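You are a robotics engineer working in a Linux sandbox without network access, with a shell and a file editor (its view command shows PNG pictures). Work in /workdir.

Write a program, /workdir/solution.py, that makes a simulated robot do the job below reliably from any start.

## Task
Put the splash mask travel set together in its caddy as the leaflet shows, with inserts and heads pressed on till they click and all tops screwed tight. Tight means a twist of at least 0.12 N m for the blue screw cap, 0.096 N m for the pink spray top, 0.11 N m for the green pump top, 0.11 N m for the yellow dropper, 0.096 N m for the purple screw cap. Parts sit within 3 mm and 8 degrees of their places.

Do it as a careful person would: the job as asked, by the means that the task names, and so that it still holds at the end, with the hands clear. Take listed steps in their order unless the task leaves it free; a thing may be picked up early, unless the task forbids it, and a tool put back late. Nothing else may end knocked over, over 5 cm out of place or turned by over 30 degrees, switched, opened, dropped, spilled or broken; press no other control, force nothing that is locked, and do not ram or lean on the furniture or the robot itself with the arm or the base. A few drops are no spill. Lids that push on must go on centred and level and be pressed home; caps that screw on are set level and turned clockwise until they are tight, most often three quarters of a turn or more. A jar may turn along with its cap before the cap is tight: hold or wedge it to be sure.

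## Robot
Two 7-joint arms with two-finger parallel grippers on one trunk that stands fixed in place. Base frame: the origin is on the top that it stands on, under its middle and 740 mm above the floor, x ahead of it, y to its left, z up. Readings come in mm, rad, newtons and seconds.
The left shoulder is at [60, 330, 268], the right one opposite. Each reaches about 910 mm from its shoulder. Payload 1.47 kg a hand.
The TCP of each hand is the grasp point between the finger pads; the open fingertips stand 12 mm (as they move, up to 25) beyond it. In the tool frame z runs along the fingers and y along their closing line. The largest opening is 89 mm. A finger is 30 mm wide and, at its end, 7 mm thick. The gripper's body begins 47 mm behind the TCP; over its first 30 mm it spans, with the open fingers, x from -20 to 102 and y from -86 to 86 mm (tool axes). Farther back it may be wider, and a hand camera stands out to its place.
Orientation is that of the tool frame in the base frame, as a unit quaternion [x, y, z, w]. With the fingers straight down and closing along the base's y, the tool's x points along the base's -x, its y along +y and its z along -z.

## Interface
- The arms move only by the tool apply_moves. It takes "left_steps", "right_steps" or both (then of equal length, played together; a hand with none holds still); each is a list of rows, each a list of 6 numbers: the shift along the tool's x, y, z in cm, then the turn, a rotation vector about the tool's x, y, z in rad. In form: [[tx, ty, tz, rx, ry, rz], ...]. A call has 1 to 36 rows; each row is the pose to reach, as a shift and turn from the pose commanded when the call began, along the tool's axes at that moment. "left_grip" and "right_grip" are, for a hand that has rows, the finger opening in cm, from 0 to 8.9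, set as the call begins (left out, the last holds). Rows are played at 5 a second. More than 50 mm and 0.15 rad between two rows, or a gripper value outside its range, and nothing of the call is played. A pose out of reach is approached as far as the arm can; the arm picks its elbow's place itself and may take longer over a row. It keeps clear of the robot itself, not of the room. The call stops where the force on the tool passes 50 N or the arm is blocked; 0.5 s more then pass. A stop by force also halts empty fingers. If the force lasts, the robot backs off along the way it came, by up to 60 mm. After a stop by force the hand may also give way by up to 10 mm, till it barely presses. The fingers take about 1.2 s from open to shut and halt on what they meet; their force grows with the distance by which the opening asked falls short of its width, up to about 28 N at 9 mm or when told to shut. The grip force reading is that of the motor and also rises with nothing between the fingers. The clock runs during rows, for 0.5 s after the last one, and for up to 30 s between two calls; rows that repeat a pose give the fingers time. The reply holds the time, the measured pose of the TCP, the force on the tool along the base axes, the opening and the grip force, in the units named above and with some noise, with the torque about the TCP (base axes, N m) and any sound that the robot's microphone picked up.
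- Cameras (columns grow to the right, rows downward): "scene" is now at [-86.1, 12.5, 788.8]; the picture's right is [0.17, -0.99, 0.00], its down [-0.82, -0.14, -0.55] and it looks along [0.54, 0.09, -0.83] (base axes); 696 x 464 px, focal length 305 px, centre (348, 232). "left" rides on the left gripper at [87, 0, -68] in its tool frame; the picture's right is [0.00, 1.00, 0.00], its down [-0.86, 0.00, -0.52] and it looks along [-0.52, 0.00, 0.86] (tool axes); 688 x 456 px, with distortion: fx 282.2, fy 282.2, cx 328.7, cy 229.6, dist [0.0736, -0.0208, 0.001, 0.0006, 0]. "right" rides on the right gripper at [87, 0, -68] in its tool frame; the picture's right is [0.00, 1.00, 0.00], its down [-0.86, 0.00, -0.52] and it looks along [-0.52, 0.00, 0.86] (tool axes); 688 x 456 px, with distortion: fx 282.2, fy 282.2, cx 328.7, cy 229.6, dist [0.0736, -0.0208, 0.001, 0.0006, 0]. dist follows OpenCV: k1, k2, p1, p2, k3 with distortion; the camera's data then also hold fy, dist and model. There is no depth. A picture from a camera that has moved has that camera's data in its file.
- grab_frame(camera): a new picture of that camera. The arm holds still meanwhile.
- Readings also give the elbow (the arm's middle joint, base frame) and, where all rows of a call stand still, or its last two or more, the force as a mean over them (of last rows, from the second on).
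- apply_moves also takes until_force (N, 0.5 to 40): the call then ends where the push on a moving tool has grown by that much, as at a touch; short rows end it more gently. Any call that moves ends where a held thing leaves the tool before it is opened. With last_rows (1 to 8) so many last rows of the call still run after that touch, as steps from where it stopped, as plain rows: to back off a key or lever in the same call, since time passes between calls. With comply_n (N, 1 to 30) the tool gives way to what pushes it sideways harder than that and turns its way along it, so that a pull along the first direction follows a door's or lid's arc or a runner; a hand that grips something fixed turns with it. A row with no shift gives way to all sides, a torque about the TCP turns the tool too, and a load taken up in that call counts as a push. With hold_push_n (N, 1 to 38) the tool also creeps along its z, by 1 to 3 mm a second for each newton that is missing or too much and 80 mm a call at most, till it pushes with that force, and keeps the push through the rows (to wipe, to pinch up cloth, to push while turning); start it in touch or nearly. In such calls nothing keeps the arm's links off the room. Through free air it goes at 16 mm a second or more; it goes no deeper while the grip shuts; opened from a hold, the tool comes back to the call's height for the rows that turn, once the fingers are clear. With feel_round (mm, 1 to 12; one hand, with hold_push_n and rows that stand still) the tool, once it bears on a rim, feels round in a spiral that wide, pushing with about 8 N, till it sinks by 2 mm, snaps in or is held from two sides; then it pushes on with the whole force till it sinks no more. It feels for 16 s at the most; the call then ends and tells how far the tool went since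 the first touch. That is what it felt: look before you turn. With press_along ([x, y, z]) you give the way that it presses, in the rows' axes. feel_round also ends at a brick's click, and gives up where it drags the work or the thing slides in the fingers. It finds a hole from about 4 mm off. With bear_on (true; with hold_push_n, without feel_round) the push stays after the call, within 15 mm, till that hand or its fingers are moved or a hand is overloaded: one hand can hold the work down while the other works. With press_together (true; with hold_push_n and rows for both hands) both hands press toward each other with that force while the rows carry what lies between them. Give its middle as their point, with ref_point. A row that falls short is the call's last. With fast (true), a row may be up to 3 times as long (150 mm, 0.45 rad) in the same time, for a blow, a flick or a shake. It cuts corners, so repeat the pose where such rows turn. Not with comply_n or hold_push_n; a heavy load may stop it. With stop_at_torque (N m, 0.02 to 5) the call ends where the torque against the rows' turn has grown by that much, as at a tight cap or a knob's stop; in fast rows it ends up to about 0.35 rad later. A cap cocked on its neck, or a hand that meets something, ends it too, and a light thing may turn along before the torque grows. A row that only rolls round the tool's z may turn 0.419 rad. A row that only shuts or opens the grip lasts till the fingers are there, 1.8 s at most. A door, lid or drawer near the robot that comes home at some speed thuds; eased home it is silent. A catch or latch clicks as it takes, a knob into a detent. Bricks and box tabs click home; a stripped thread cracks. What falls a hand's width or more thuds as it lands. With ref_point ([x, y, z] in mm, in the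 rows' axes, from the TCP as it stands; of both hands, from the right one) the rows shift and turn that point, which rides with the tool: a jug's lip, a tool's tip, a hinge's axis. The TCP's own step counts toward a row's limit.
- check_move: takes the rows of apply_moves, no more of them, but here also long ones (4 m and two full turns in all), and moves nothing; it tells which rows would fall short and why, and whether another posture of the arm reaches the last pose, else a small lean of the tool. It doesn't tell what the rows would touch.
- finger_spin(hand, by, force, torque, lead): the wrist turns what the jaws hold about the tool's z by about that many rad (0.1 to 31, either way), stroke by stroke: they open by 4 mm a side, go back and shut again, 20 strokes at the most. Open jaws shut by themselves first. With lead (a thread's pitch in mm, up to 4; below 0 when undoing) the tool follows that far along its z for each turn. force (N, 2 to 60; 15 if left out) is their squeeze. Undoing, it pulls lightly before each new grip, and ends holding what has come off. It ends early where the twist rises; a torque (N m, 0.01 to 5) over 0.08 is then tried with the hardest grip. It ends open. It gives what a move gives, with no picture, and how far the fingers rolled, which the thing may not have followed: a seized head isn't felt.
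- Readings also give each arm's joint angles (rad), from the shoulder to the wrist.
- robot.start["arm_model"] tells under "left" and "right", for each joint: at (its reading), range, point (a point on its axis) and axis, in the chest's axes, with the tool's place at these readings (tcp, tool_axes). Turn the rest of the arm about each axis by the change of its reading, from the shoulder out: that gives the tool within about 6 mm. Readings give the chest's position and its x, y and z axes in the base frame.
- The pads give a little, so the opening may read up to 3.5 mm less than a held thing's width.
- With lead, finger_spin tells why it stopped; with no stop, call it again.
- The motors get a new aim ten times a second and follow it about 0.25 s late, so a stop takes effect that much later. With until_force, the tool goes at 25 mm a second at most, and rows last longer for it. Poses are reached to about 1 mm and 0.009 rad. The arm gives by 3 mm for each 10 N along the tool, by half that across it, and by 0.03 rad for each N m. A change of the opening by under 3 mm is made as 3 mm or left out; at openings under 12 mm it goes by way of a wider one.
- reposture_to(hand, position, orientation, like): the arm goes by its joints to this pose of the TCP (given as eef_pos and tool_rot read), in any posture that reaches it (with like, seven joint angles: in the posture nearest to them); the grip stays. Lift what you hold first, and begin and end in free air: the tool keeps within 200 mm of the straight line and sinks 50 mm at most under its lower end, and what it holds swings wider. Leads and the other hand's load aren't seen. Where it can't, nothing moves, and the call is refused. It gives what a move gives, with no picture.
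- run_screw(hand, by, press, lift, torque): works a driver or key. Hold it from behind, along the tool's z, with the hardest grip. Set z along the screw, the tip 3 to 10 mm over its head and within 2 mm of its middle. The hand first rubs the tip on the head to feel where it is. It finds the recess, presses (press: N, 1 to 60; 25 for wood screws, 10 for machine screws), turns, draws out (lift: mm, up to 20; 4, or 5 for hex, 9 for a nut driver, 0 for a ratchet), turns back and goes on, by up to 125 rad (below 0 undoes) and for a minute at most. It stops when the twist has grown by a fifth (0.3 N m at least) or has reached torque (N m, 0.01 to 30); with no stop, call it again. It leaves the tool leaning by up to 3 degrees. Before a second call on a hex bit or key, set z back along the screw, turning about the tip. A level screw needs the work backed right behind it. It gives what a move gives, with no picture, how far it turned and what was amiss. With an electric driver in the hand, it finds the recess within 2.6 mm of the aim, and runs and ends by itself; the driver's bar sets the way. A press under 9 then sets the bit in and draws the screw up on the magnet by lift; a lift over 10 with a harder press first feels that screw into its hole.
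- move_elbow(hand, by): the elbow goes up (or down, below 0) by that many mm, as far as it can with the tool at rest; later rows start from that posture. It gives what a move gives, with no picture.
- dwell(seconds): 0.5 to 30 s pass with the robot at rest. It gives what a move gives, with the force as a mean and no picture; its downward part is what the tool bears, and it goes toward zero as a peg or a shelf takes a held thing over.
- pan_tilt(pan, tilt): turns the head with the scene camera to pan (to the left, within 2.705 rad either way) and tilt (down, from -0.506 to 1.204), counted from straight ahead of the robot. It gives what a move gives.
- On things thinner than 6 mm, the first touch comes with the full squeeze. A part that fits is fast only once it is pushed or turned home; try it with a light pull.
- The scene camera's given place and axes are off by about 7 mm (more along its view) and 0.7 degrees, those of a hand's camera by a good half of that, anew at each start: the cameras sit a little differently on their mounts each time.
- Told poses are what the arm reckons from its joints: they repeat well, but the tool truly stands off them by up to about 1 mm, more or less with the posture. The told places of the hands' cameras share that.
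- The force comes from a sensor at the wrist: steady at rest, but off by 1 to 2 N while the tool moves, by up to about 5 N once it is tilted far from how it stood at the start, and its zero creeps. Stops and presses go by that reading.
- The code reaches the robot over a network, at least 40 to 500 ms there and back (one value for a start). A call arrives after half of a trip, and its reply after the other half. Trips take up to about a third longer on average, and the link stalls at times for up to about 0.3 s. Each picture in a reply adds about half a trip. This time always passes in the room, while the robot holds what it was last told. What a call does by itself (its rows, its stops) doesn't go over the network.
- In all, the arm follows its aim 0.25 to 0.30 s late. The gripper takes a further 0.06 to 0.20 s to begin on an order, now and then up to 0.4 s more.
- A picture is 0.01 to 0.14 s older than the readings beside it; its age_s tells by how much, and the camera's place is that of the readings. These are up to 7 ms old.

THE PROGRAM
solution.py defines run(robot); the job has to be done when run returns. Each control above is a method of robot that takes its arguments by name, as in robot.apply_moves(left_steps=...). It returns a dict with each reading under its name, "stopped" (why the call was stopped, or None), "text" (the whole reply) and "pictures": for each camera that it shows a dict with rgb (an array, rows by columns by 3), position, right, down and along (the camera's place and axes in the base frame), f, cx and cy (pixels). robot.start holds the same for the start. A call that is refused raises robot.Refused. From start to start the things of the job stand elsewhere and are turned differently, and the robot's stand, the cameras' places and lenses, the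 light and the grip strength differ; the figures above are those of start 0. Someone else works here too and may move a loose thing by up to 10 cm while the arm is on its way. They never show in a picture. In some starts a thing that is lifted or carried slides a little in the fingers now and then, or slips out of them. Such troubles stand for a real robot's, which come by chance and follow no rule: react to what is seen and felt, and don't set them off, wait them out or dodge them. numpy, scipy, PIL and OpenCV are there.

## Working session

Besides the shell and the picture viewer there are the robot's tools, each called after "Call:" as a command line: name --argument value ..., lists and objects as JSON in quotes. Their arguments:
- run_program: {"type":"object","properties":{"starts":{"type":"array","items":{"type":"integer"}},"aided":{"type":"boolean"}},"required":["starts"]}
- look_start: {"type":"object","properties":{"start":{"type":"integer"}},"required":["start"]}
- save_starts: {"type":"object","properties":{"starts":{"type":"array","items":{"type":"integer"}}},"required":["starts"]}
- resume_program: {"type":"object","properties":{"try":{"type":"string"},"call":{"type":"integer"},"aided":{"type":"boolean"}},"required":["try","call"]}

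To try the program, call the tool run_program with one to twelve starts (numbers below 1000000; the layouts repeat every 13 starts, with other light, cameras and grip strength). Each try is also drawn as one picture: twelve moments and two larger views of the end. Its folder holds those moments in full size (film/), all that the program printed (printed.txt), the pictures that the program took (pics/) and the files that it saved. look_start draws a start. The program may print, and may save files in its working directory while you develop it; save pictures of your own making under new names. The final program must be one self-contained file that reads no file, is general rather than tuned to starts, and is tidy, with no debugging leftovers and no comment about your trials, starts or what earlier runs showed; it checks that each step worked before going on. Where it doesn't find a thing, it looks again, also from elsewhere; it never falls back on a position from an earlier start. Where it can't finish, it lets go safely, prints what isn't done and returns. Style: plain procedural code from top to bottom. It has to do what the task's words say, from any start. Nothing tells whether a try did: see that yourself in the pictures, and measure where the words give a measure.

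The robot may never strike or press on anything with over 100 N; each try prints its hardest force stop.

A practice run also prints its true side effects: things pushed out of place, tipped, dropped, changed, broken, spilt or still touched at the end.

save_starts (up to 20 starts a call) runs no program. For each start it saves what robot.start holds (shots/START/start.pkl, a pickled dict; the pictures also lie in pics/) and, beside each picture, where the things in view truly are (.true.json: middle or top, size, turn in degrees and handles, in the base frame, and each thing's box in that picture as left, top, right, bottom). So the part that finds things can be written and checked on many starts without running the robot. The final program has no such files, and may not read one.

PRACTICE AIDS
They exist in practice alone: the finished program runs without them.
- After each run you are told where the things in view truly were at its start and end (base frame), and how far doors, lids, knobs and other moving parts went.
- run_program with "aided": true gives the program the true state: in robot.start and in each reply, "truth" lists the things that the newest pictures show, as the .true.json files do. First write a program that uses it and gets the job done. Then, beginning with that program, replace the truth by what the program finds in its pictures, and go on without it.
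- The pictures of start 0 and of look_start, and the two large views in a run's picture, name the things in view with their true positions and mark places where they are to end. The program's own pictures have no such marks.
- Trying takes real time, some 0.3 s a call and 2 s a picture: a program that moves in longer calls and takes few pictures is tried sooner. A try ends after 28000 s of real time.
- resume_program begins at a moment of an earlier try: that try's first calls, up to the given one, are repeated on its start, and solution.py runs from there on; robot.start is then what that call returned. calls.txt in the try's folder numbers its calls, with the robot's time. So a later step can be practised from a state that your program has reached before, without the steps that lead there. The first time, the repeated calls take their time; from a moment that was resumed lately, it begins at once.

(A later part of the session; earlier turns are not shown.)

Call:
run_program --starts '[100,101,102,103,104,105,106,107,108,109,110,111]'

```text
start 100: the program ran to its end; ended at 690 s after 442 calls; force stops 0; side effects: none; picture: runs/028_start100/film.png
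truly, at the start (base frame, mm): blue travel bottle middle [503.0, -250.0, 54.0], turned 90.0 degrees; pink travel bottle middle [383.0, -380.0, 51.0], turned 90.0 degrees; green travel bottle middle [503.0, -320.0, 51.0], turned 90.0 degrees; yellow travel bottle middle [383.0, -240.0, 41.0], turned 90.0 degrees; purple travel bottle middle [383.0, -310.0, 41.0], turned 90.0 degrees; small funnel middle [341.0, 282.0, 69.0], turned 90.0 degrees; cream spatula middle [407.0, 282.0, 84.0], turned 90.0 degrees; blue flow reducer middle [405.0, 122.0, 64.0], turned 90.0 degrees; yellow dropper wiper middle [405.0, 174.0, 64.0], turned 90.0 degrees; purple ball insert middle [405.0, 226.0, 67.0], turned 90.0 degrees; blue screw cap middle [508.0, 110.0, 22.0], turned 90.0 degrees; pink spray top middle [341.0, 122.0, 60.0], turned 90.0 degrees; green pump top middle [341.0, 174.0, 58.0], turned 90.0 degrees; yellow dropper middle [341.0, 226.0, 73.0], turned 90.0 degrees; purple screw cap middle [508.0, 170.0, 25.0], turned 90.0 degrees; pink spray hood middle [508.0, 230.0, 21.0], turned 90.0 degrees
truly, at the end (base frame, mm): blue travel bottle middle [412.0, -135.0, 62.0], turned 88.0 degrees; pink travel bottle middle [412.0, -73.0, 59.0], turned 89.0 degrees; green travel bottle middle [412.0, -11.0, 59.0], turned 88.0 degrees; yellow travel bottle middle [474.0, -135.0, 49.0], turned 88.0 degrees; purple travel bottle middle [474.0, -73.0, 49.0], turned 88.0 degrees; small funnel middle [474.0, -11.0, 45.0], turned 90.0 degrees; cream spatula middle [442.0, 30.0, 60.0], turned 180.0 degrees; blue screw cap middle [412.0, -135.0, 108.0], turned 12.0 degrees; pink spray top middle [412.0, -73.0, 84.0], turned 14.0 degrees; green pump top middle [412.0, -11.0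, 82.0], turned 85.0 degrees; yellow dropper middle [474.0, -135.0, 78.0], turned 75.0 degrees; purple screw cap middle [474.0, -73.0, 85.0], turned 19.0 degrees; pink spray hood middle [412.0, -73.0, 120.0], turned 90.0 degrees; white pump head middle [418.0, -11.0, 123.0], turned 90.0 degrees; travel caddy middle [443.0, -60.0, 24.0], turned 90.0 degrees; travel set board middle [433.0, -60.0, 32.0], turned 90.0 degrees
The travel set is put together.

start 101: the program ran to its end; ended at 677 s after 427 calls; force stops 0; side effects: none; picture: runs/028_start101/film.png
truly, at the start (base frame, mm): blue travel bottle middle [503.0, -150.0, 54.0], turned 90.0 degrees; pink travel bottle middle [383.0, -280.0, 51.0], turned 90.0 degrees; green travel bottle middle [503.0, -220.0, 51.0], turned 90.0 degrees; yellow travel bottle middle [383.0, -140.0, 41.0], turned 90.0 degrees; purple travel bottle middle [383.0, -210.0, 41.0], turned 90.0 degrees; small funnel middle [341.0, 382.0, 69.0], turned 90.0 degrees; cream spatula middle [407.0, 382.0, 84.0], turned 90.0 degrees; blue flow reducer middle [405.0, 222.0, 64.0], turned 90.0 degrees; yellow dropper wiper middle [405.0, 274.0, 64.0], turned 90.0 degrees; purple ball insert middle [405.0, 326.0, 67.0], turned 90.0 degrees; blue screw cap middle [508.0, 210.0, 22.0], turned 90.0 degrees; pink spray top middle [341.0, 222.0, 60.0], turned 90.0 degrees; green pump top middle [341.0, 274.0, 58.0], turned 90.0 degrees; yellow dropper middle [341.0, 326.0, 73.0], turned 90.0 degrees; purple screw cap middle [508.0, 270.0, 25.0], turned 90.0 degrees; pink spray hood middle [508.0, 330.0, 21.0], turned 90.0 degrees
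truly, at the end (base frame, mm): blue travel bottle middle [412.0, -35.0, 62.0], turned 88.0 degrees; pink travel bottle middle [412.0, 27.0, 59.0], turned 89.0 degrees; green travel bottle middle [412.0, 89.0, 59.0], turned 89.0 degrees; yellow travel bottle middle [474.0, -35.0, 49.0], turned 88.0 degrees; purple travel bottle middle [474.0, 27.0, 49.0], turned 88.0 degrees; small funnel middle [474.0, 89.0, 45.0], turned 90.0 degrees; cream spatula middle [442.0, 131.0, 60.0], turned 180.0 degrees; blue screw cap middle [412.0, -35.0, 108.0], turned 20.0 degrees; pink spray top middle [412.0, 27.0, 84.0], turned 23.0 degrees; green pump top middle [412.0, 89.0, 82.0], turned 89.0 degrees; yellow dropper middle [474.0, -35.0, 78.0], turned 82.0 degrees; purple screw cap middle [474.0, 27.0, 85.0], turned 27.0 degrees; pink spray hood middle [412.0, 27.0, 120.0], turned 90.0 degrees; white pump head middle [418.0, 89.0, 123.0], turned 90.0 degrees; travel set board middle [433.0, 40.0, 32.0], turned 90.0 degrees; travel caddy middle [443.0, 40.0, 24.0], turned 90.0 degrees
The travel set is put together.

start 102: the program ran to its end; ended at 775 s after 432 calls; force stops 0; side effects: none; picture: runs/028_start102/film.png
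truly, at the start (base frame, mm): blue travel bottle middle [503.0, -150.0, 54.0], turned 90.0 degrees; pink travel bottle middle [383.0, -280.0, 51.0], turned 90.0 degrees; green travel bottle middle [503.0, -220.0, 51.0], turned 90.0 degrees; yellow travel bottle middle [383.0, -140.0, 41.0], turned 90.0 degrees; purple travel bottle middle [383.0, -210.0, 41.0], turned 90.0 degrees; small funnel middle [341.0, 382.0, 69.0], turned 90.0 degrees; cream spatula middle [407.0, 382.0, 84.0], turned 90.0 degrees; blue flow reducer middle [405.0, 222.0, 64.0], turned 90.0 degrees; yellow dropper wiper middle [405.0, 274.0, 64.0], turned 90.0 degrees; purple ball insert middle [405.0, 326.0, 67.0], turned 90.0 degrees; blue screw cap middle [508.0, 210.0, 22.0], turned 90.0 degrees; pink spray top middle [341.0, 222.0, 60.0], turned 90.0 degrees; green pump top middle [341.0, 274.0, 58.0], turned 90.0 degrees; yellow dropper middle [341.0, 326.0, 73.0], turned 90.0 degrees; purple screw cap middle [508.0, 270.0, 25.0], turned 90.0 degrees; pink spray hood middle [508.0, 330.0, 21.0], turned 90.0 degrees
truly, at the end (base frame, mm): blue travel bottle middle [412.0, -35.0, 62.0], turned 88.0 degrees; pink travel bottle middle [412.0, 26.0, 59.0], turned 89.0 degrees; green travel bottle middle [412.0, 89.0, 59.0], turned 89.0 degrees; yellow travel bottle middle [474.0, -35.0, 49.0], turned 88.0 degrees; purple travel bottle middle [474.0, 27.0, 49.0], turned 88.0 degrees; small funnel middle [474.0, 89.0, 45.0], turned 90.0 degrees; cream spatula middle [443.0, 130.0, 60.0], turned 0.0 degrees; blue screw cap middle [412.0, -35.0, 108.0], turned 19.0 degrees; pink spray top middle [412.0, 26.0, 84.0], turned 28.0 degrees; green pump top middle [412.0, 89.0, 82.0],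 turned -31.0 degrees; yellow dropper middle [474.0, -35.0, 78.0], turned 84.0 degrees; purple screw cap middle [474.0, 27.0, 85.0], turned 28.0 degrees; pink spray hood middle [412.0, 26.0, 120.0], turned 90.0 degrees; white pump head middle [418.0, 89.0, 123.0], turned 91.0 degrees; travel set board middle [433.0, 40.0, 32.0], turned 90.0 degrees; travel caddy middle [443.0, 40.0, 24.0], turned 90.0 degrees
The travel set is put together.

start 103: the program ran to its end; ended at 885 s after 494 calls; force stops 0; side effects: none; picture: runs/028_start103/film.png
truly, at the start (base frame, mm): blue travel bottle middle [503.0, -150.0, 54.0], turned 90.0 degrees; pink travel bottle middle [383.0, -280.0, 51.0], turned 90.0 degrees; green travel bottle middle [503.0, -220.0, 51.0], turned 90.0 degrees; yellow travel bottle middle [383.0, -140.0, 41.0], turned 90.0 degrees; purple travel bottle middle [383.0, -210.0, 41.0], turned 90.0 degrees; small funnel middle [341.0, 382.0, 69.0], turned 90.0 degrees; cream spatula middle [407.0, 382.0, 84.0], turned 90.0 degrees; blue flow reducer middle [405.0, 222.0, 64.0], turned 90.0 degrees; yellow dropper wiper middle [405.0, 274.0, 64.0], turned 90.0 degrees; purple ball insert middle [405.0, 326.0, 67.0], turned 90.0 degrees; blue screw cap middle [508.0, 210.0, 22.0], turned 90.0 degrees; pink spray top middle [341.0, 222.0, 60.0], turned 90.0 degrees; green pump top middle [341.0, 274.0, 58.0], turned 90.0 degrees; yellow dropper middle [341.0, 326.0, 73.0], turned 90.0 degrees; purple screw cap middle [508.0, 270.0, 25.0], turned 90.0 degrees; pink spray hood middle [508.0, 330.0, 21.0], turned 90.0 degrees
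truly, at the end (base frame, mm): blue travel bottle middle [412.0, -35.0, 62.0], turned 88.0 degrees; pink travel bottle middle [412.0, 27.0, 59.0], turned 89.0 degrees; green travel bottle middle [412.0, 89.0, 59.0], turned 88.0 degrees; yellow travel bottle middle [474.0, -35.0, 49.0], turned 178.0 degrees; purple travel bottle middle [474.0, 27.0, 49.0], turned 88.0 degrees; small funnel middle [474.0, 89.0, 45.0], turned 90.0 degrees; cream spatula middle [443.0, 130.0, 60.0], turned 0.0 degrees; blue screw cap middle [412.0, -35.0, 108.0], turned 17.0 degrees; pink spray top middle [412.0, 27.0, 84.0], turned 27.0 degrees; green pump top middle [412.0, 89.0, 82.0], turned -29.0 degrees; yellow dropper middle [474.0, -35.0, 78.0], turned 86.0 degrees; purple screw cap middle [474.0, 27.0, 85.0], turned 31.0 degrees; pink spray hood middle [412.0, 27.0, 120.0], turned 90.0 degrees; white pump head middle [418.0, 89.0, 123.0], turned 89.0 degrees; travel set board middle [433.0, 40.0, 32.0], turned 90.0 degrees; travel caddy middle [443.0, 40.0, 24.0], turned 90.0 degrees
The travel set is put together.

start 104: the program ran to its end; ended at 714 s after 429 calls; force stops 0; side effects: none; picture: runs/028_start104/film.png
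truly, at the start (base frame, mm): blue travel bottle middle [503.0, -150.0, 54.0], turned 90.0 degrees; pink travel bottle middle [383.0, -280.0, 51.0], turned 90.0 degrees; green travel bottle middle [503.0, -220.0, 51.0], turned 90.0 degrees; yellow travel bottle middle [383.0, -140.0, 41.0], turned 90.0 degrees; purple travel bottle middle [383.0, -210.0, 41.0], turned 90.0 degrees; small funnel middle [341.0, 382.0, 69.0], turned 90.0 degrees; cream spatula middle [407.0, 382.0, 84.0], turned 90.0 degrees; blue flow reducer middle [405.0, 222.0, 64.0], turned 90.0 degrees; yellow dropper wiper middle [405.0, 274.0, 64.0], turned 90.0 degrees; purple ball insert middle [405.0, 326.0, 67.0], turned 90.0 degrees; blue screw cap middle [508.0, 210.0, 22.0], turned 90.0 degrees; pink spray top middle [341.0, 222.0, 60.0], turned 90.0 degrees; green pump top middle [341.0, 274.0, 58.0], turned 90.0 degrees; yellow dropper middle [341.0, 326.0, 73.0], turned 90.0 degrees; purple screw cap middle [508.0, 270.0, 25.0], turned 90.0 degrees; pink spray hood middle [508.0, 330.0, 21.0], turned 90.0 degrees
truly, at the end (base frame, mm): blue travel bottle middle [412.0, -35.0, 62.0], turned 88.0 degrees; pink travel bottle middle [412.0, 27.0, 59.0], turned 89.0 degrees; green travel bottle middle [411.0, 89.0, 59.0], turned 89.0 degrees; yellow travel bottle middle [474.0, -35.0, 49.0], turned 88.0 degrees; purple travel bottle middle [474.0, 27.0, 49.0], turned 88.0 degrees; small funnel middle [473.0, 88.0, 45.0], turned 77.0 degrees; cream spatula middle [443.0, 131.0, 60.0], turned 180.0 degrees; blue screw cap middle [412.0, -35.0, 108.0], turned 18.0 degrees; pink spray top middle [412.0, 27.0, 84.0], turned 28.0 degrees; green pump top middle [411.0, 89.0, 82.0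], turned 94.0 degrees; yellow dropper middle [474.0, -35.0, 78.0], turned 82.0 degrees; purple screw cap middle [474.0, 27.0, 85.0], turned 29.0 degrees; pink spray hood middle [412.0, 27.0, 120.0], turned 72.0 degrees; white pump head middle [418.0, 89.0, 123.0], turned 91.0 degrees; travel set board middle [433.0, 40.0, 32.0], turned 90.0 degrees; travel caddy middle [443.0, 40.0, 24.0], turned 90.0 degrees
The travel set is put together.

start 105: the program ran to its end; ended at 727 s after 438 calls; force stops 0; side effects: none; picture: runs/028_start105/film.png
truly, at the start (base frame, mm): blue travel bottle middle [503.0, -250.0, 54.0], turned 90.0 degrees; pink travel bottle middle [383.0, -380.0, 51.0], turned 90.0 degrees; green travel bottle middle [503.0, -320.0, 51.0], turned 90.0 degrees; yellow travel bottle middle [383.0, -240.0, 41.0], turned 90.0 degrees; purple travel bottle middle [383.0, -310.0, 41.0], turned 90.0 degrees; small funnel middle [341.0, 282.0, 69.0], turned 90.0 degrees; cream spatula middle [407.0, 282.0, 84.0], turned 90.0 degrees; blue flow reducer middle [405.0, 122.0, 64.0], turned 90.0 degrees; yellow dropper wiper middle [405.0, 174.0, 64.0], turned 90.0 degrees; purple ball insert middle [405.0, 226.0, 67.0], turned 90.0 degrees; blue screw cap middle [508.0, 110.0, 22.0], turned 90.0 degrees; pink spray top middle [341.0, 122.0, 60.0], turned 90.0 degrees; green pump top middle [341.0, 174.0, 58.0], turned 90.0 degrees; yellow dropper middle [341.0, 226.0, 73.0], turned 90.0 degrees; purple screw cap middle [508.0, 170.0, 25.0], turned 90.0 degrees; pink spray hood middle [508.0, 230.0, 21.0], turned 90.0 degrees
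truly, at the end (base frame, mm): blue travel bottle middle [412.0, -135.0, 62.0], turned 88.0 degrees; pink travel bottle middle [412.0, -73.0, 59.0], turned 88.0 degrees; green travel bottle middle [412.0, -11.0, 59.0], turned 88.0 degrees; yellow travel bottle middle [474.0, -135.0, 49.0], turned 88.0 degrees; purple travel bottle middle [474.0, -73.0, 49.0], turned 88.0 degrees; small funnel middle [474.0, -11.0, 45.0], turned 90.0 degrees; cream spatula middle [443.0, 31.0, 60.0], turned 0.0 degrees; blue screw cap middle [412.0, -135.0, 108.0], turned 7.0 degrees; pink spray top middle [412.0, -73.0, 84.0], turned 17.0 degrees; green pump top middle [412.0, -11.0, 82.0], turned -36.0 degrees; yellow dropper middle [474.0, -135.0, 78.0], turned 75.0 degrees; purple screw cap middle [474.0, -73.0, 85.0], turned 20.0 degrees; pink spray hood middle [412.0, -73.0, 120.0], turned 90.0 degrees; white pump head middle [418.0, -11.0, 123.0], turned 91.0 degrees; travel caddy middle [443.0, -60.0, 24.0], turned 90.0 degrees; travel set board middle [433.0, -60.0, 32.0], turned 90.0 degrees
The travel set is put together.

start 106: the program ran to its end; ended at 723 s after 428 calls; force stops 0; side effects: none; picture: runs/028_start106/film.png
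truly, at the start (base frame, mm): blue travel bottle middle [503.0, -150.0, 54.0], turned 90.0 degrees; pink travel bottle middle [383.0, -280.0, 51.0], turned 90.0 degrees; green travel bottle middle [503.0, -220.0, 51.0], turned 90.0 degrees; yellow travel bottle middle [383.0, -140.0, 41.0], turned 90.0 degrees; purple travel bottle middle [383.0, -210.0, 41.0], turned 90.0 degrees; small funnel middle [341.0, 382.0, 69.0], turned 90.0 degrees; cream spatula middle [407.0, 382.0, 84.0], turned 90.0 degrees; blue flow reducer middle [405.0, 222.0, 64.0], turned 90.0 degrees; yellow dropper wiper middle [405.0, 274.0, 64.0], turned 90.0 degrees; purple ball insert middle [405.0, 326.0, 67.0], turned 90.0 degrees; blue screw cap middle [508.0, 210.0, 22.0], turned 90.0 degrees; pink spray top middle [341.0, 222.0, 60.0], turned 90.0 degrees; green pump top middle [341.0, 274.0, 58.0], turned 90.0 degrees; yellow dropper middle [341.0, 326.0, 73.0], turned 90.0 degrees; purple screw cap middle [508.0, 270.0, 25.0], turned 90.0 degrees; pink spray hood middle [508.0, 330.0, 21.0], turned 90.0 degrees
truly, at the end (base frame, mm): blue travel bottle middle [412.0, -35.0, 62.0], turned 88.0 degrees; pink travel bottle middle [412.0, 27.0, 59.0], turned 89.0 degrees; green travel bottle middle [412.0, 89.0, 59.0], turned 88.0 degrees; yellow travel bottle middle [474.0, -35.0, 49.0], turned 88.0 degrees; purple travel bottle middle [474.0, 27.0, 49.0], turned 88.0 degrees; small funnel middle [474.0, 89.0, 45.0], turned 77.0 degrees; cream spatula middle [442.0, 131.0, 60.0], turned 0.0 degrees; blue screw cap middle [412.0, -35.0, 108.0], turned 17.0 degrees; pink spray top middle [412.0, 27.0, 84.0], turned 25.0 degrees; green pump top middle [412.0, 89.0, 82.0],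 turned -31.0 degrees; yellow dropper middle [474.0, -35.0, 78.0], turned 80.0 degrees; purple screw cap middle [474.0, 27.0, 85.0], turned 29.0 degrees; pink spray hood middle [412.0, 27.0, 120.0], turned 90.0 degrees; white pump head middle [418.0, 89.0, 123.0], turned 90.0 degrees; travel set board middle [433.0, 40.0, 32.0], turned 90.0 degrees; travel caddy middle [443.0, 40.0, 24.0], turned 90.0 degrees
The travel set is put together.

start 107: the program ran to its end; ended at 714 s after 443 calls; force stops 0; side effects: none; picture: runs/028_start107/film.png
truly, at the start (base frame, mm): blue travel bottle middle [503.0, -150.0, 54.0], turned 90.0 degrees; pink travel bottle middle [383.0, -280.0, 51.0], turned 90.0 degrees; green travel bottle middle [503.0, -220.0, 51.0], turned 90.0 degrees; yellow travel bottle middle [383.0, -140.0, 41.0], turned 90.0 degrees; purple travel bottle middle [383.0, -210.0, 41.0], turned 90.0 degrees; small funnel middle [341.0, 382.0, 69.0], turned 90.0 degrees; cream spatula middle [407.0, 382.0, 84.0], turned 90.0 degrees; blue flow reducer middle [405.0, 222.0, 64.0], turned 90.0 degrees; yellow dropper wiper middle [405.0, 274.0, 64.0], turned 90.0 degrees; purple ball insert middle [405.0, 326.0, 67.0], turned 90.0 degrees; blue screw cap middle [508.0, 210.0, 22.0], turned 90.0 degrees; pink spray top middle [341.0, 222.0, 60.0], turned 90.0 degrees; green pump top middle [341.0, 274.0, 58.0], turned 90.0 degrees; yellow dropper middle [341.0, 326.0, 73.0], turned 90.0 degrees; purple screw cap middle [508.0, 270.0, 25.0], turned 90.0 degrees; pink spray hood middle [508.0, 330.0, 21.0], turned 90.0 degrees
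truly, at the end (base frame, mm): blue travel bottle middle [412.0, -35.0, 62.0], turned 88.0 degrees; pink travel bottle middle [412.0, 27.0, 59.0], turned 88.0 degrees; green travel bottle middle [412.0, 89.0, 59.0], turned 89.0 degrees; yellow travel bottle middle [474.0, -35.0, 49.0], turned 88.0 degrees; purple travel bottle middle [474.0, 27.0, 49.0], turned 88.0 degrees; small funnel middle [474.0, 89.0, 45.0], turned 78.0 degrees; cream spatula middle [444.0, 131.0, 60.0], turned 180.0 degrees; blue screw cap middle [412.0, -35.0, 108.0], turned 5.0 degrees; pink spray top middle [412.0, 27.0, 84.0], turned 11.0 degrees; green pump top middle [412.0, 89.0, 82.0], turned 89.0 degrees; yellow dropper middle [474.0, -35.0, 78.0], turned 81.0 degrees; purple screw cap middle [474.0, 27.0, 85.0], turned 31.0 degrees; pink spray hood middle [412.0, 27.0, 120.0], turned 90.0 degrees; white pump head middle [419.0, 89.0, 123.0], turned 90.0 degrees; travel set board middle [433.0, 40.0, 32.0], turned 90.0 degrees; travel caddy middle [443.0, 40.0, 24.0], turned 90.0 degrees
The travel set is put together.

start 108: the program ran to its end; ended at 795 s after 473 calls; force stops 0; side effects: none; picture: runs/028_start108/film.png
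truly, at the start (base frame, mm): blue travel bottle middle [503.0, -150.0, 54.0], turned 90.0 degrees; pink travel bottle middle [383.0, -280.0, 51.0], turned 90.0 degrees; green travel bottle middle [503.0, -220.0, 51.0], turned 90.0 degrees; yellow travel bottle middle [383.0, -140.0, 41.0], turned 90.0 degrees; purple travel bottle middle [383.0, -210.0, 41.0], turned 90.0 degrees; small funnel middle [341.0, 382.0, 69.0], turned 90.0 degrees; cream spatula middle [407.0, 382.0, 84.0], turned 90.0 degrees; blue flow reducer middle [405.0, 222.0, 64.0], turned 90.0 degrees; yellow dropper wiper middle [405.0, 274.0, 64.0], turned 90.0 degrees; purple ball insert middle [405.0, 326.0, 67.0], turned 90.0 degrees; blue screw cap middle [508.0, 210.0, 22.0], turned 90.0 degrees; pink spray top middle [341.0, 222.0, 60.0], turned 90.0 degrees; green pump top middle [341.0, 274.0, 58.0], turned 90.0 degrees; yellow dropper middle [341.0, 326.0, 73.0], turned 90.0 degrees; purple screw cap middle [508.0, 270.0, 25.0], turned 90.0 degrees; pink spray hood middle [508.0, 330.0, 21.0], turned 90.0 degrees
truly, at the end (base frame, mm): blue travel bottle middle [412.0, -35.0, 62.0], turned 88.0 degrees; pink travel bottle middle [412.0, 27.0, 59.0], turned 88.0 degrees; green travel bottle middle [412.0, 89.0, 59.0], turned 89.0 degrees; yellow travel bottle middle [474.0, -35.0, 49.0], turned 88.0 degrees; purple travel bottle middle [474.0, 27.0, 49.0], turned 88.0 degrees; small funnel middle [474.0, 89.0, 45.0], turned 90.0 degrees; cream spatula middle [443.0, 132.0, 60.0], turned 0.0 degrees; blue screw cap middle [412.0, -35.0, 108.0], turned 18.0 degrees; pink spray top middle [412.0, 27.0, 84.0], turned 25.0 degrees; green pump top middle [412.0, 89.0, 82.0],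 turned -26.0 degrees; yellow dropper middle [474.0, -35.0, 78.0], turned 83.0 degrees; purple screw cap middle [474.0, 27.0, 85.0], turned 29.0 degrees; pink spray hood middle [412.0, 27.0, 120.0], turned 90.0 degrees; white pump head middle [419.0, 89.0, 123.0], turned 90.0 degrees; travel set board middle [433.0, 40.0, 32.0], turned 90.0 degrees; travel caddy middle [443.0, 40.0, 24.0], turned 90.0 degrees
The travel set is put together.

start 109: the program ran to its end; ended at 746 s after 458 calls; force stops 0; side effects: none; picture: runs/028_start109/film.png
truly, at the start (base frame, mm): blue travel bottle middle [503.0, -150.0, 54.0], turned 90.0 degrees; pink travel bottle middle [383.0, -280.0, 51.0], turned 90.0 degrees; green travel bottle middle [503.0, -220.0, 51.0], turned 90.0 degrees; yellow travel bottle middle [383.0, -140.0, 41.0], turned 90.0 degrees; purple travel bottle middle [383.0, -210.0, 41.0], turned 90.0 degrees; small funnel middle [341.0, 382.0, 69.0], turned 90.0 degrees; cream spatula middle [407.0, 382.0, 84.0], turned 90.0 degrees; blue flow reducer middle [405.0, 222.0, 64.0], turned 90.0 degrees; yellow dropper wiper middle [405.0, 274.0, 64.0], turned 90.0 degrees; purple ball insert middle [405.0, 326.0, 67.0], turned 90.0 degrees; blue screw cap middle [508.0, 210.0, 22.0], turned 90.0 degrees; pink spray top middle [341.0, 222.0, 60.0], turned 90.0 degrees; green pump top middle [341.0, 274.0, 58.0], turned 90.0 degrees; yellow dropper middle [341.0, 326.0, 73.0], turned 90.0 degrees; purple screw cap middle [508.0, 270.0, 25.0], turned 90.0 degrees; pink spray hood middle [508.0, 330.0, 21.0], turned 90.0 degrees
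truly, at the end (base frame, mm): blue travel bottle middle [412.0, -35.0, 62.0], turned 88.0 degrees; pink travel bottle middle [412.0, 26.0, 59.0], turned 89.0 degrees; green travel bottle middle [412.0, 89.0, 59.0], turned 88.0 degrees; yellow travel bottle middle [474.0, -35.0, 49.0], turned 88.0 degrees; purple travel bottle middle [474.0, 27.0, 49.0], turned 88.0 degrees; small funnel middle [473.0, 89.0, 45.0], turned 90.0 degrees; cream spatula middle [443.0, 130.0, 60.0], turned -180.0 degrees; blue screw cap middle [412.0, -35.0, 108.0], turned 18.0 degrees; pink spray top middle [412.0, 26.0, 84.0], turned 28.0 degrees; green pump top middle [412.0, 89.0, 82.0], turned -52.0 degrees; yellow dropper middle [474.0, -35.0, 78.0], turned 84.0 degrees; purple screw cap middle [474.0, 27.0, 85.0], turned 30.0 degrees; pink spray hood middle [412.0, 26.0, 120.0], turned 90.0 degrees; white pump head middle [418.0, 89.0, 123.0], turned 89.0 degrees; travel set board middle [433.0, 40.0, 32.0], turned 90.0 degrees; travel caddy middle [443.0, 40.0, 24.0], turned 90.0 degrees
The travel set is put together.

start 110: the program ran to its end; ended at 740 s after 432 calls; force stops 0; side effects: none; picture: runs/028_start110/film.png
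truly, at the start (base frame, mm): blue travel bottle middle [503.0, -150.0, 54.0], turned 90.0 degrees; pink travel bottle middle [383.0, -280.0, 51.0], turned 90.0 degrees; green travel bottle middle [503.0, -220.0, 51.0], turned 90.0 degrees; yellow travel bottle middle [383.0, -140.0, 41.0], turned 90.0 degrees; purple travel bottle middle [383.0, -210.0, 41.0], turned 90.0 degrees; small funnel middle [341.0, 382.0, 69.0], turned 90.0 degrees; cream spatula middle [407.0, 382.0, 84.0], turned 90.0 degrees; blue flow reducer middle [405.0, 222.0, 64.0], turned 90.0 degrees; yellow dropper wiper middle [405.0, 274.0, 64.0], turned 90.0 degrees; purple ball insert middle [405.0, 326.0, 67.0], turned 90.0 degrees; blue screw cap middle [508.0, 210.0, 22.0], turned 90.0 degrees; pink spray top middle [341.0, 222.0, 60.0], turned 90.0 degrees; green pump top middle [341.0, 274.0, 58.0], turned 90.0 degrees; yellow dropper middle [341.0, 326.0, 73.0], turned 90.0 degrees; purple screw cap middle [508.0, 270.0, 25.0], turned 90.0 degrees; pink spray hood middle [508.0, 330.0, 21.0], turned 90.0 degrees
truly, at the end (base frame, mm): blue travel bottle middle [412.0, -35.0, 62.0], turned 88.0 degrees; pink travel bottle middle [412.0, 27.0, 59.0], turned 89.0 degrees; green travel bottle middle [412.0, 89.0, 59.0], turned 89.0 degrees; yellow travel bottle middle [474.0, -35.0, 49.0], turned 88.0 degrees; purple travel bottle middle [474.0, 27.0, 49.0], turned 88.0 degrees; small funnel middle [473.0, 89.0, 45.0], turned 90.0 degrees; cream spatula middle [443.0, 132.0, 60.0], turned 0.0 degrees; blue screw cap middle [412.0, -35.0, 108.0], turned 17.0 degrees; pink spray top middle [412.0, 27.0, 84.0], turned 30.0 degrees; green pump top middle [412.0, 89.0, 82.0],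 turned -29.0 degrees; yellow dropper middle [474.0, -35.0, 78.0], turned 80.0 degrees; purple screw cap middle [474.0, 27.0, 85.0], turned 27.0 degrees; pink spray hood middle [412.0, 27.0, 120.0], turned 90.0 degrees; white pump head middle [418.0, 89.0, 123.0], turned 90.0 degrees; travel set board middle [433.0, 40.0, 32.0], turned 90.0 degrees; travel caddy middle [443.0, 40.0, 24.0], turned 90.0 degrees
The travel set is put together.

start 111: the program ran to its end; ended at 902 s after 554 calls; force stops 0; side effects: none; picture: runs/028_start111/film.png
truly, at the start (base frame, mm): blue travel bottle middle [503.0, -250.0, 54.0], turned 90.0 degrees; pink travel bottle middle [383.0, -380.0, 51.0], turned 90.0 degrees; green travel bottle middle [503.0, -320.0, 51.0], turned 90.0 degrees; yellow travel bottle middle [383.0, -240.0, 41.0], turned 90.0 degrees; purple travel bottle middle [383.0, -310.0, 41.0], turned 90.0 degrees; small funnel middle [341.0, 282.0, 69.0], turned 90.0 degrees; cream spatula middle [407.0, 282.0, 84.0], turned 90.0 degrees; blue flow reducer middle [405.0, 122.0, 64.0], turned 90.0 degrees; yellow dropper wiper middle [405.0, 174.0, 64.0], turned 90.0 degrees; purple ball insert middle [405.0, 226.0, 67.0], turned 90.0 degrees; blue screw cap middle [508.0, 110.0, 22.0], turned 90.0 degrees; pink spray top middle [341.0, 122.0, 60.0], turned 90.0 degrees; green pump top middle [341.0, 174.0, 58.0], turned 90.0 degrees; yellow dropper middle [341.0, 226.0, 73.0], turned 90.0 degrees; purple screw cap middle [508.0, 170.0, 25.0], turned 90.0 degrees; pink spray hood middle [508.0, 230.0, 21.0], turned 90.0 degrees
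truly, at the end (base frame, mm): blue travel bottle middle [412.0, -135.0, 62.0], turned 88.0 degrees; pink travel bottle middle [412.0, -73.0, 59.0], turned 89.0 degrees; green travel bottle middle [412.0, -12.0, 59.0], turned 89.0 degrees; yellow travel bottle middle [474.0, -135.0, 49.0], turned 89.0 degrees; purple travel bottle middle [474.0, -73.0, 49.0], turned 88.0 degrees; small funnel middle [474.0, -11.0, 45.0], turned 90.0 degrees; cream spatula middle [443.0, 32.0, 60.0], turned 180.0 degrees; blue screw cap middle [412.0, -135.0, 108.0], turned 13.0 degrees; pink spray top middle [412.0, -73.0, 84.0], turned 17.0 degrees; green pump top middle [412.0, -12.0, 82.0], turned 82.0 degrees; yellow dropper middle [474.0, -135.0, 78.0], turned 77.0 degrees; purple screw cap middle [474.0, -73.0, 85.0], turned 9.0 degrees; pink spray hood middle [412.0, -73.0, 120.0], turned 90.0 degrees; white pump head middle [419.0, -11.0, 123.0], turned 91.0 degrees; travel caddy middle [443.0, -60.0, 24.0], turned 90.0 degrees; travel set board middle [433.0, -60.0, 32.0], turned 90.0 degrees
The travel set is put together.
```

```bash
cd /workdir; ls runs | tail -20; ls runs/028_start103 runs/028_start103/film | head -60; cat runs/028_start103/printed.txt; wc -l runs/028_start1*/calls.txt
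```

```text
024_start58
024_start66
025_start58
025_start66
026_start58
026_start66
027_start58
027_start66
028_start100
028_start101
028_start102
028_start103
028_start104
028_start105
028_start106
028_start107
028_start108
028_start109
028_start110
028_start111
runs/028_start103:
calls.txt
film
film.png
pics
printed.txt
solution.py

runs/028_start103/film:
00_0s.png
01_35s.png
02_72s.png
03_100s.png
04_143s.png
05_202s.png
06_299s.png
07_415s.png
08_571s.png
09_668s.png
10_781s.png
11_885s.png
The travel set is put together.
   442 runs/028_start100/calls.txt
   427 runs/028_start101/calls.txt
   432 runs/028_start102/calls.txt
   494 runs/028_start103/calls.txt
   429 runs/028_start104/calls.txt
   438 runs/028_start105/calls.txt
   428 runs/028_start106/calls.txt
   443 runs/028_start107/calls.txt
   473 runs/028_start108/calls.txt
   458 runs/028_start109/calls.txt
   432 runs/028_start110/calls.txt
   554 runs/028_start111/calls.txt
  5450 total
```

View /workdir/runs/028_start103/film.png

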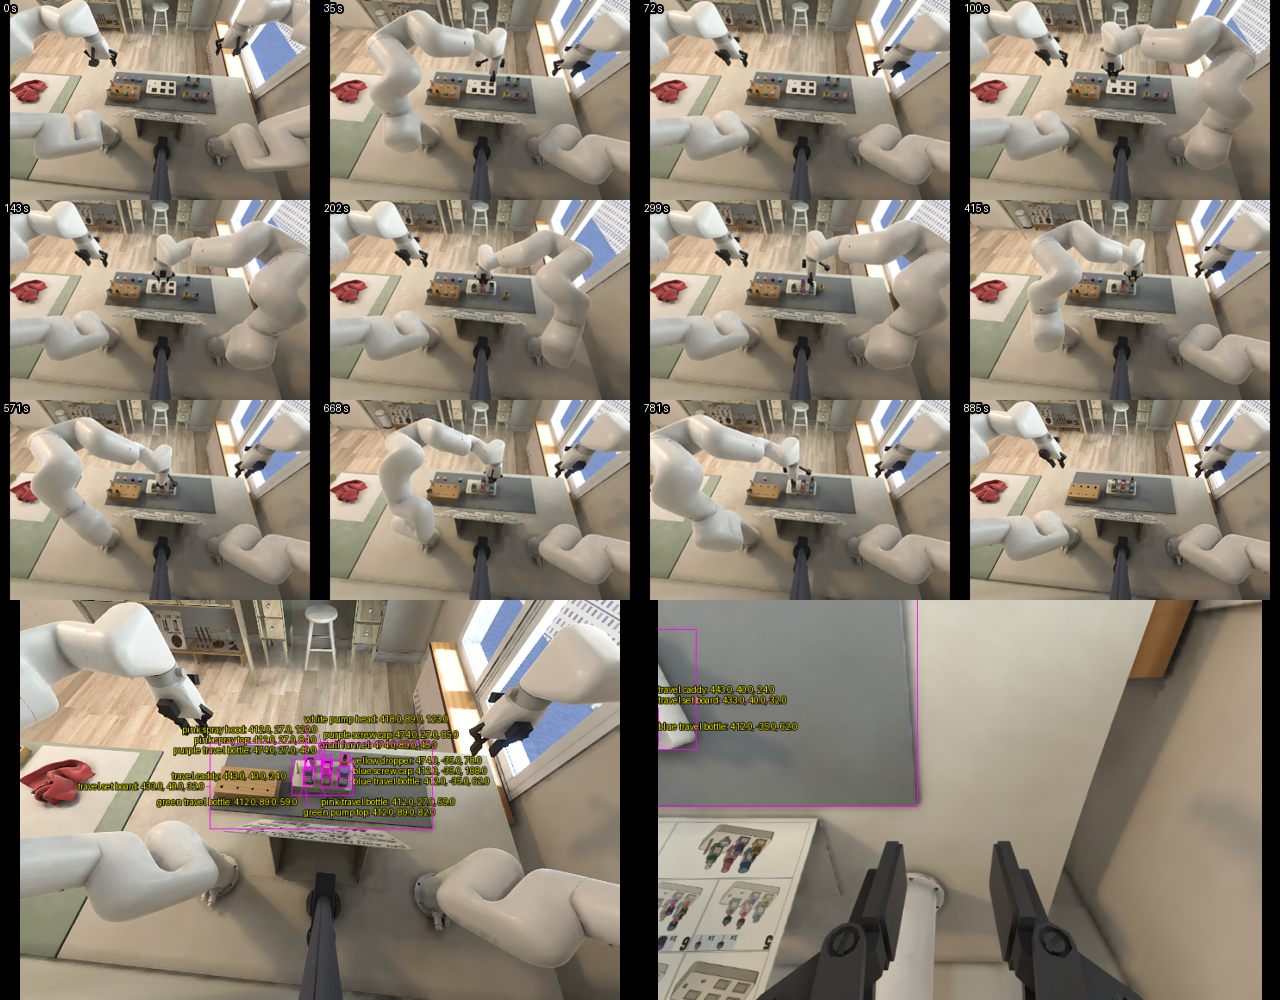

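```bash
cd /workdir; head -150 runs/028_start103/calls.txt | cut -c1-170; ls runs/028_start103/pics | wc -l
```

```text
1 0.9 s apply_moves
2 5.2 s reposture_to
3 6.2 s apply_moves
4 10.5 s reposture_to
5 12.9 s reposture_to
6 13.2 s grab_frame
7 15.5 s reposture_to
8 15.8 s grab_frame
9 18.1 s reposture_to
10 18.4 s grab_frame
11 19.8 s reposture_to
12 21.6 s reposture_to
13 21.9 s grab_frame
14 23.4 s reposture_to
15 23.7 s grab_frame
16 26.0 s reposture_to
17 26.3 s grab_frame
18 28.5 s reposture_to
19 31.4 s reposture_to
20 31.7 s grab_frame
21 34.6 s reposture_to
22 35.0 s grab_frame
23 39.8 s reposture_to
24 40.0 s grab_frame
25 42.9 s reposture_to
26 43.2 s grab_frame
27 44.9 s apply_moves
28 48.9 s reposture_to
29 50.9 s reposture_to
30 51.2 s grab_frame
31 54.3 s reposture_to
32 54.6 s grab_frame
33 59.4 s reposture_to
34 59.7 s grab_frame
35 66.1 s reposture_to
36 66.4 s grab_frame
37 68.0 s apply_moves
38 71.9 s reposture_to
39 82.5 s reposture_to
40 82.9 s grab_frame
41 84.5 s reposture_to
42 86.2 s apply_moves
43 88.8 s apply_moves
44 89.1 s grab_frame
45 90.4 s apply_moves
46 92.8 s apply_moves
47 94.5 s apply_moves
48 96.1 s apply_moves
49 98.8 s apply_moves
50 99.8 s apply_moves
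51 101.2 s apply_moves
52 104.3 s apply_moves
53 105.4 s apply_moves
54 106.4 s apply_moves
55 107.7 s apply_moves
56 109.3 s apply_moves
57 109.7 s grab_frame
58 112.3 s reposture_to
59 113.8 s apply_moves
60 114.1 s grab_frame
61 116.7 s reposture_to
62 118.1 s apply_moves
63 120.7 s apply_moves
64 121.0 s grab_frame
65 123.1 s apply_moves
66 125.5 s apply_moves
67 127.2 s apply_moves
68 128.8 s apply_moves
69 132.0 s apply_moves
70 133.8 s apply_moves
71 135.3 s apply_moves
72 138.6 s apply_moves
73 139.7 s apply_moves
74 140.7 s apply_moves
75 141.9 s apply_moves
76 143.4 s apply_moves
77 143.7 s grab_frame
78 146.2 s reposture_to
79 148.6 s apply_moves
80 148.9 s grab_frame
81 150.6 s reposture_to
82 152.0 s apply_moves
83 154.3 s apply_moves
84 154.6 s grab_frame
85 155.8 s apply_moves
86 158.3 s apply_moves
87 159.9 s apply_moves
88 161.5 s apply_moves
89 163.2 s apply_moves
90 164.2 s apply_moves
91 165.6 s apply_moves
92 168.7 s apply_moves
93 169.8 s apply_moves
94 170.9 s apply_moves
95 172.4 s apply_moves
96 173.8 s apply_moves
97 174.1 s grab_frame
98 176.3 s reposture_to
99 177.9 s apply_moves
100 178.2 s grab_frame
101 179.9 s reposture_to
102 181.4 s apply_moves
103 184.8 s apply_moves
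104 185.1 s grab_frame
105 186.4 s apply_moves
106 188.8 s apply_moves
107 190.4 s apply_moves
108 192.1 s apply_moves
109 195.1 s apply_moves
110 196.9 s apply_moves
111 198.4 s apply_moves
112 201.5 s apply_moves
113 202.6 s apply_moves
114 203.6 s apply_moves
115 205.0 s apply_moves
116 206.6 s apply_moves
117 206.9 s grab_frame
118 209.2 s reposture_to
119 210.9 s apply_moves
120 211.2 s grab_frame
121 212.8 s reposture_to
122 214.5 s apply_moves
123 217.9 s apply_moves
124 218.2 s grab_frame
125 219.7 s apply_moves
126 220.7 s apply_moves
127 221.9 s apply_moves
128 223.5 s reposture_to
129 225.3 s apply_moves
130 227.7 s reposture_to
131 228.0 s grab_frame
132 230.3 s reposture_to
133 230.6 s grab_frame
134 232.1 s reposture_to
135 232.4 s grab_frame
136 233.7 s reposture_to
137 235.3 s reposture_to
138 235.6 s grab_frame
139 237.9 s reposture_to
140 238.2 s grab_frame
141 239.7 s reposture_to
142 240.0 s grab_frame
143 241.3 s reposture_to
144 244.0 s reposture_to
145 244.3 s grab_frame
146 246.6 s reposture_to
147 246.9 s grab_frame
148 249.2 s reposture_to
149 249.5 s grab_frame
150 251.3 s reposture_to
152
```

```bash
cd /workdir; sed -n 150,215p runs/028_start103/calls.txt | tr '\n' ';' | cut -c1-2500; echo; ls runs/028_start103/pics | grep png | tr '\n' ' '
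```

```text
150 251.3 s reposture_to;151 254.0 s reposture_to;152 254.3 s grab_frame;153 255.8 s reposture_to;154 256.1 s grab_frame;155 258.4 s reposture_to;156 258.7 s grab_frame;157 260.7 s reposture_to;158 269.3 s reposture_to;159 269.6 s grab_frame;160 272.6 s reposture_to;161 272.9 s grab_frame;162 275.8 s reposture_to;163 276.1 s grab_frame;164 279.0 s reposture_to;165 279.3 s grab_frame;166 298.9 s reposture_to;167 299.2 s grab_frame;168 301.5 s reposture_to;169 303.4 s apply_moves;170 306.8 s apply_moves;171 307.1 s grab_frame;172 308.4 s apply_moves;173 310.8 s apply_moves;174 312.2 s apply_moves;175 313.9 s apply_moves;176 315.9 s apply_moves;177 318.7 s reposture_to;178 320.2 s apply_moves;179 322.5 s apply_moves;180 323.7 s apply_moves;181 325.6 s apply_moves;182 326.6 s apply_moves;183 328.0 s apply_moves;184 329.3 s apply_moves;185 330.3 s apply_moves;186 331.4 s apply_moves;187 333.7 s apply_moves;188 334.8 s apply_moves;189 335.8 s apply_moves;190 337.0 s apply_moves;191 338.5 s apply_moves;192 338.8 s grab_frame;193 340.2 s apply_moves;194 342.9 s reposture_to;195 346.9 s reposture_to;196 347.2 s grab_frame;197 348.9 s reposture_to;198 350.7 s apply_moves;199 353.9 s apply_moves;200 354.2 s grab_frame;201 355.5 s apply_moves;202 357.1 s apply_moves;203 358.8 s apply_moves;204 360.2 s apply_moves;205 362.6 s apply_moves;206 365.4 s reposture_to;207 366.7 s apply_moves;208 368.3 s apply_moves;209 370.4 s apply_moves;210 371.8 s apply_moves;211 373.0 s apply_moves;212 374.1 s apply_moves;213 375.7 s apply_moves;214 376.8 s apply_moves;215 378.2 s apply_moves;

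000_left.png 000_right.png 000_scene.png 008_left.png 010_left.png 013_left.png 017_right.png 019_right.png 021_right.png 025_left.png 028_left.png 031_left.png 033_left.png 039_right.png 041_right.png 044_right.png 047_right.png 053_right.png 058_right.png 074_right.png 078_right.png 083_right.png 099_right.png 102_right.png 107_right.png 122_right.png 125_right.png 130_right.png 145_right.png 148_right.png 153_right.png 161_left.png 163_left.png 165_left.png 168_right.png 171_right.png 173_right.png 176_left.png 178_left.png 180_left.png 184_right.png 186_right.png 188_right.png 192_right.png 194_right.png 196_right.png 198_right.png 201_right.png 205_right.png 228_right.png 232_left.png 237_left.png 261_left.png 266_left.png 290_left.png 295_left.png 310_left.png 315_left.png 344_left.png 348_left.png 375_left.png 379_left.png 406_left.png 410_left.png 436_left.png 440_left.png 470_left.png 474_left.png 490_left.png 494_left.png 509_left.png 514_left.png 526_left.png 529_left.png 533_left.png 546_left.png 
```

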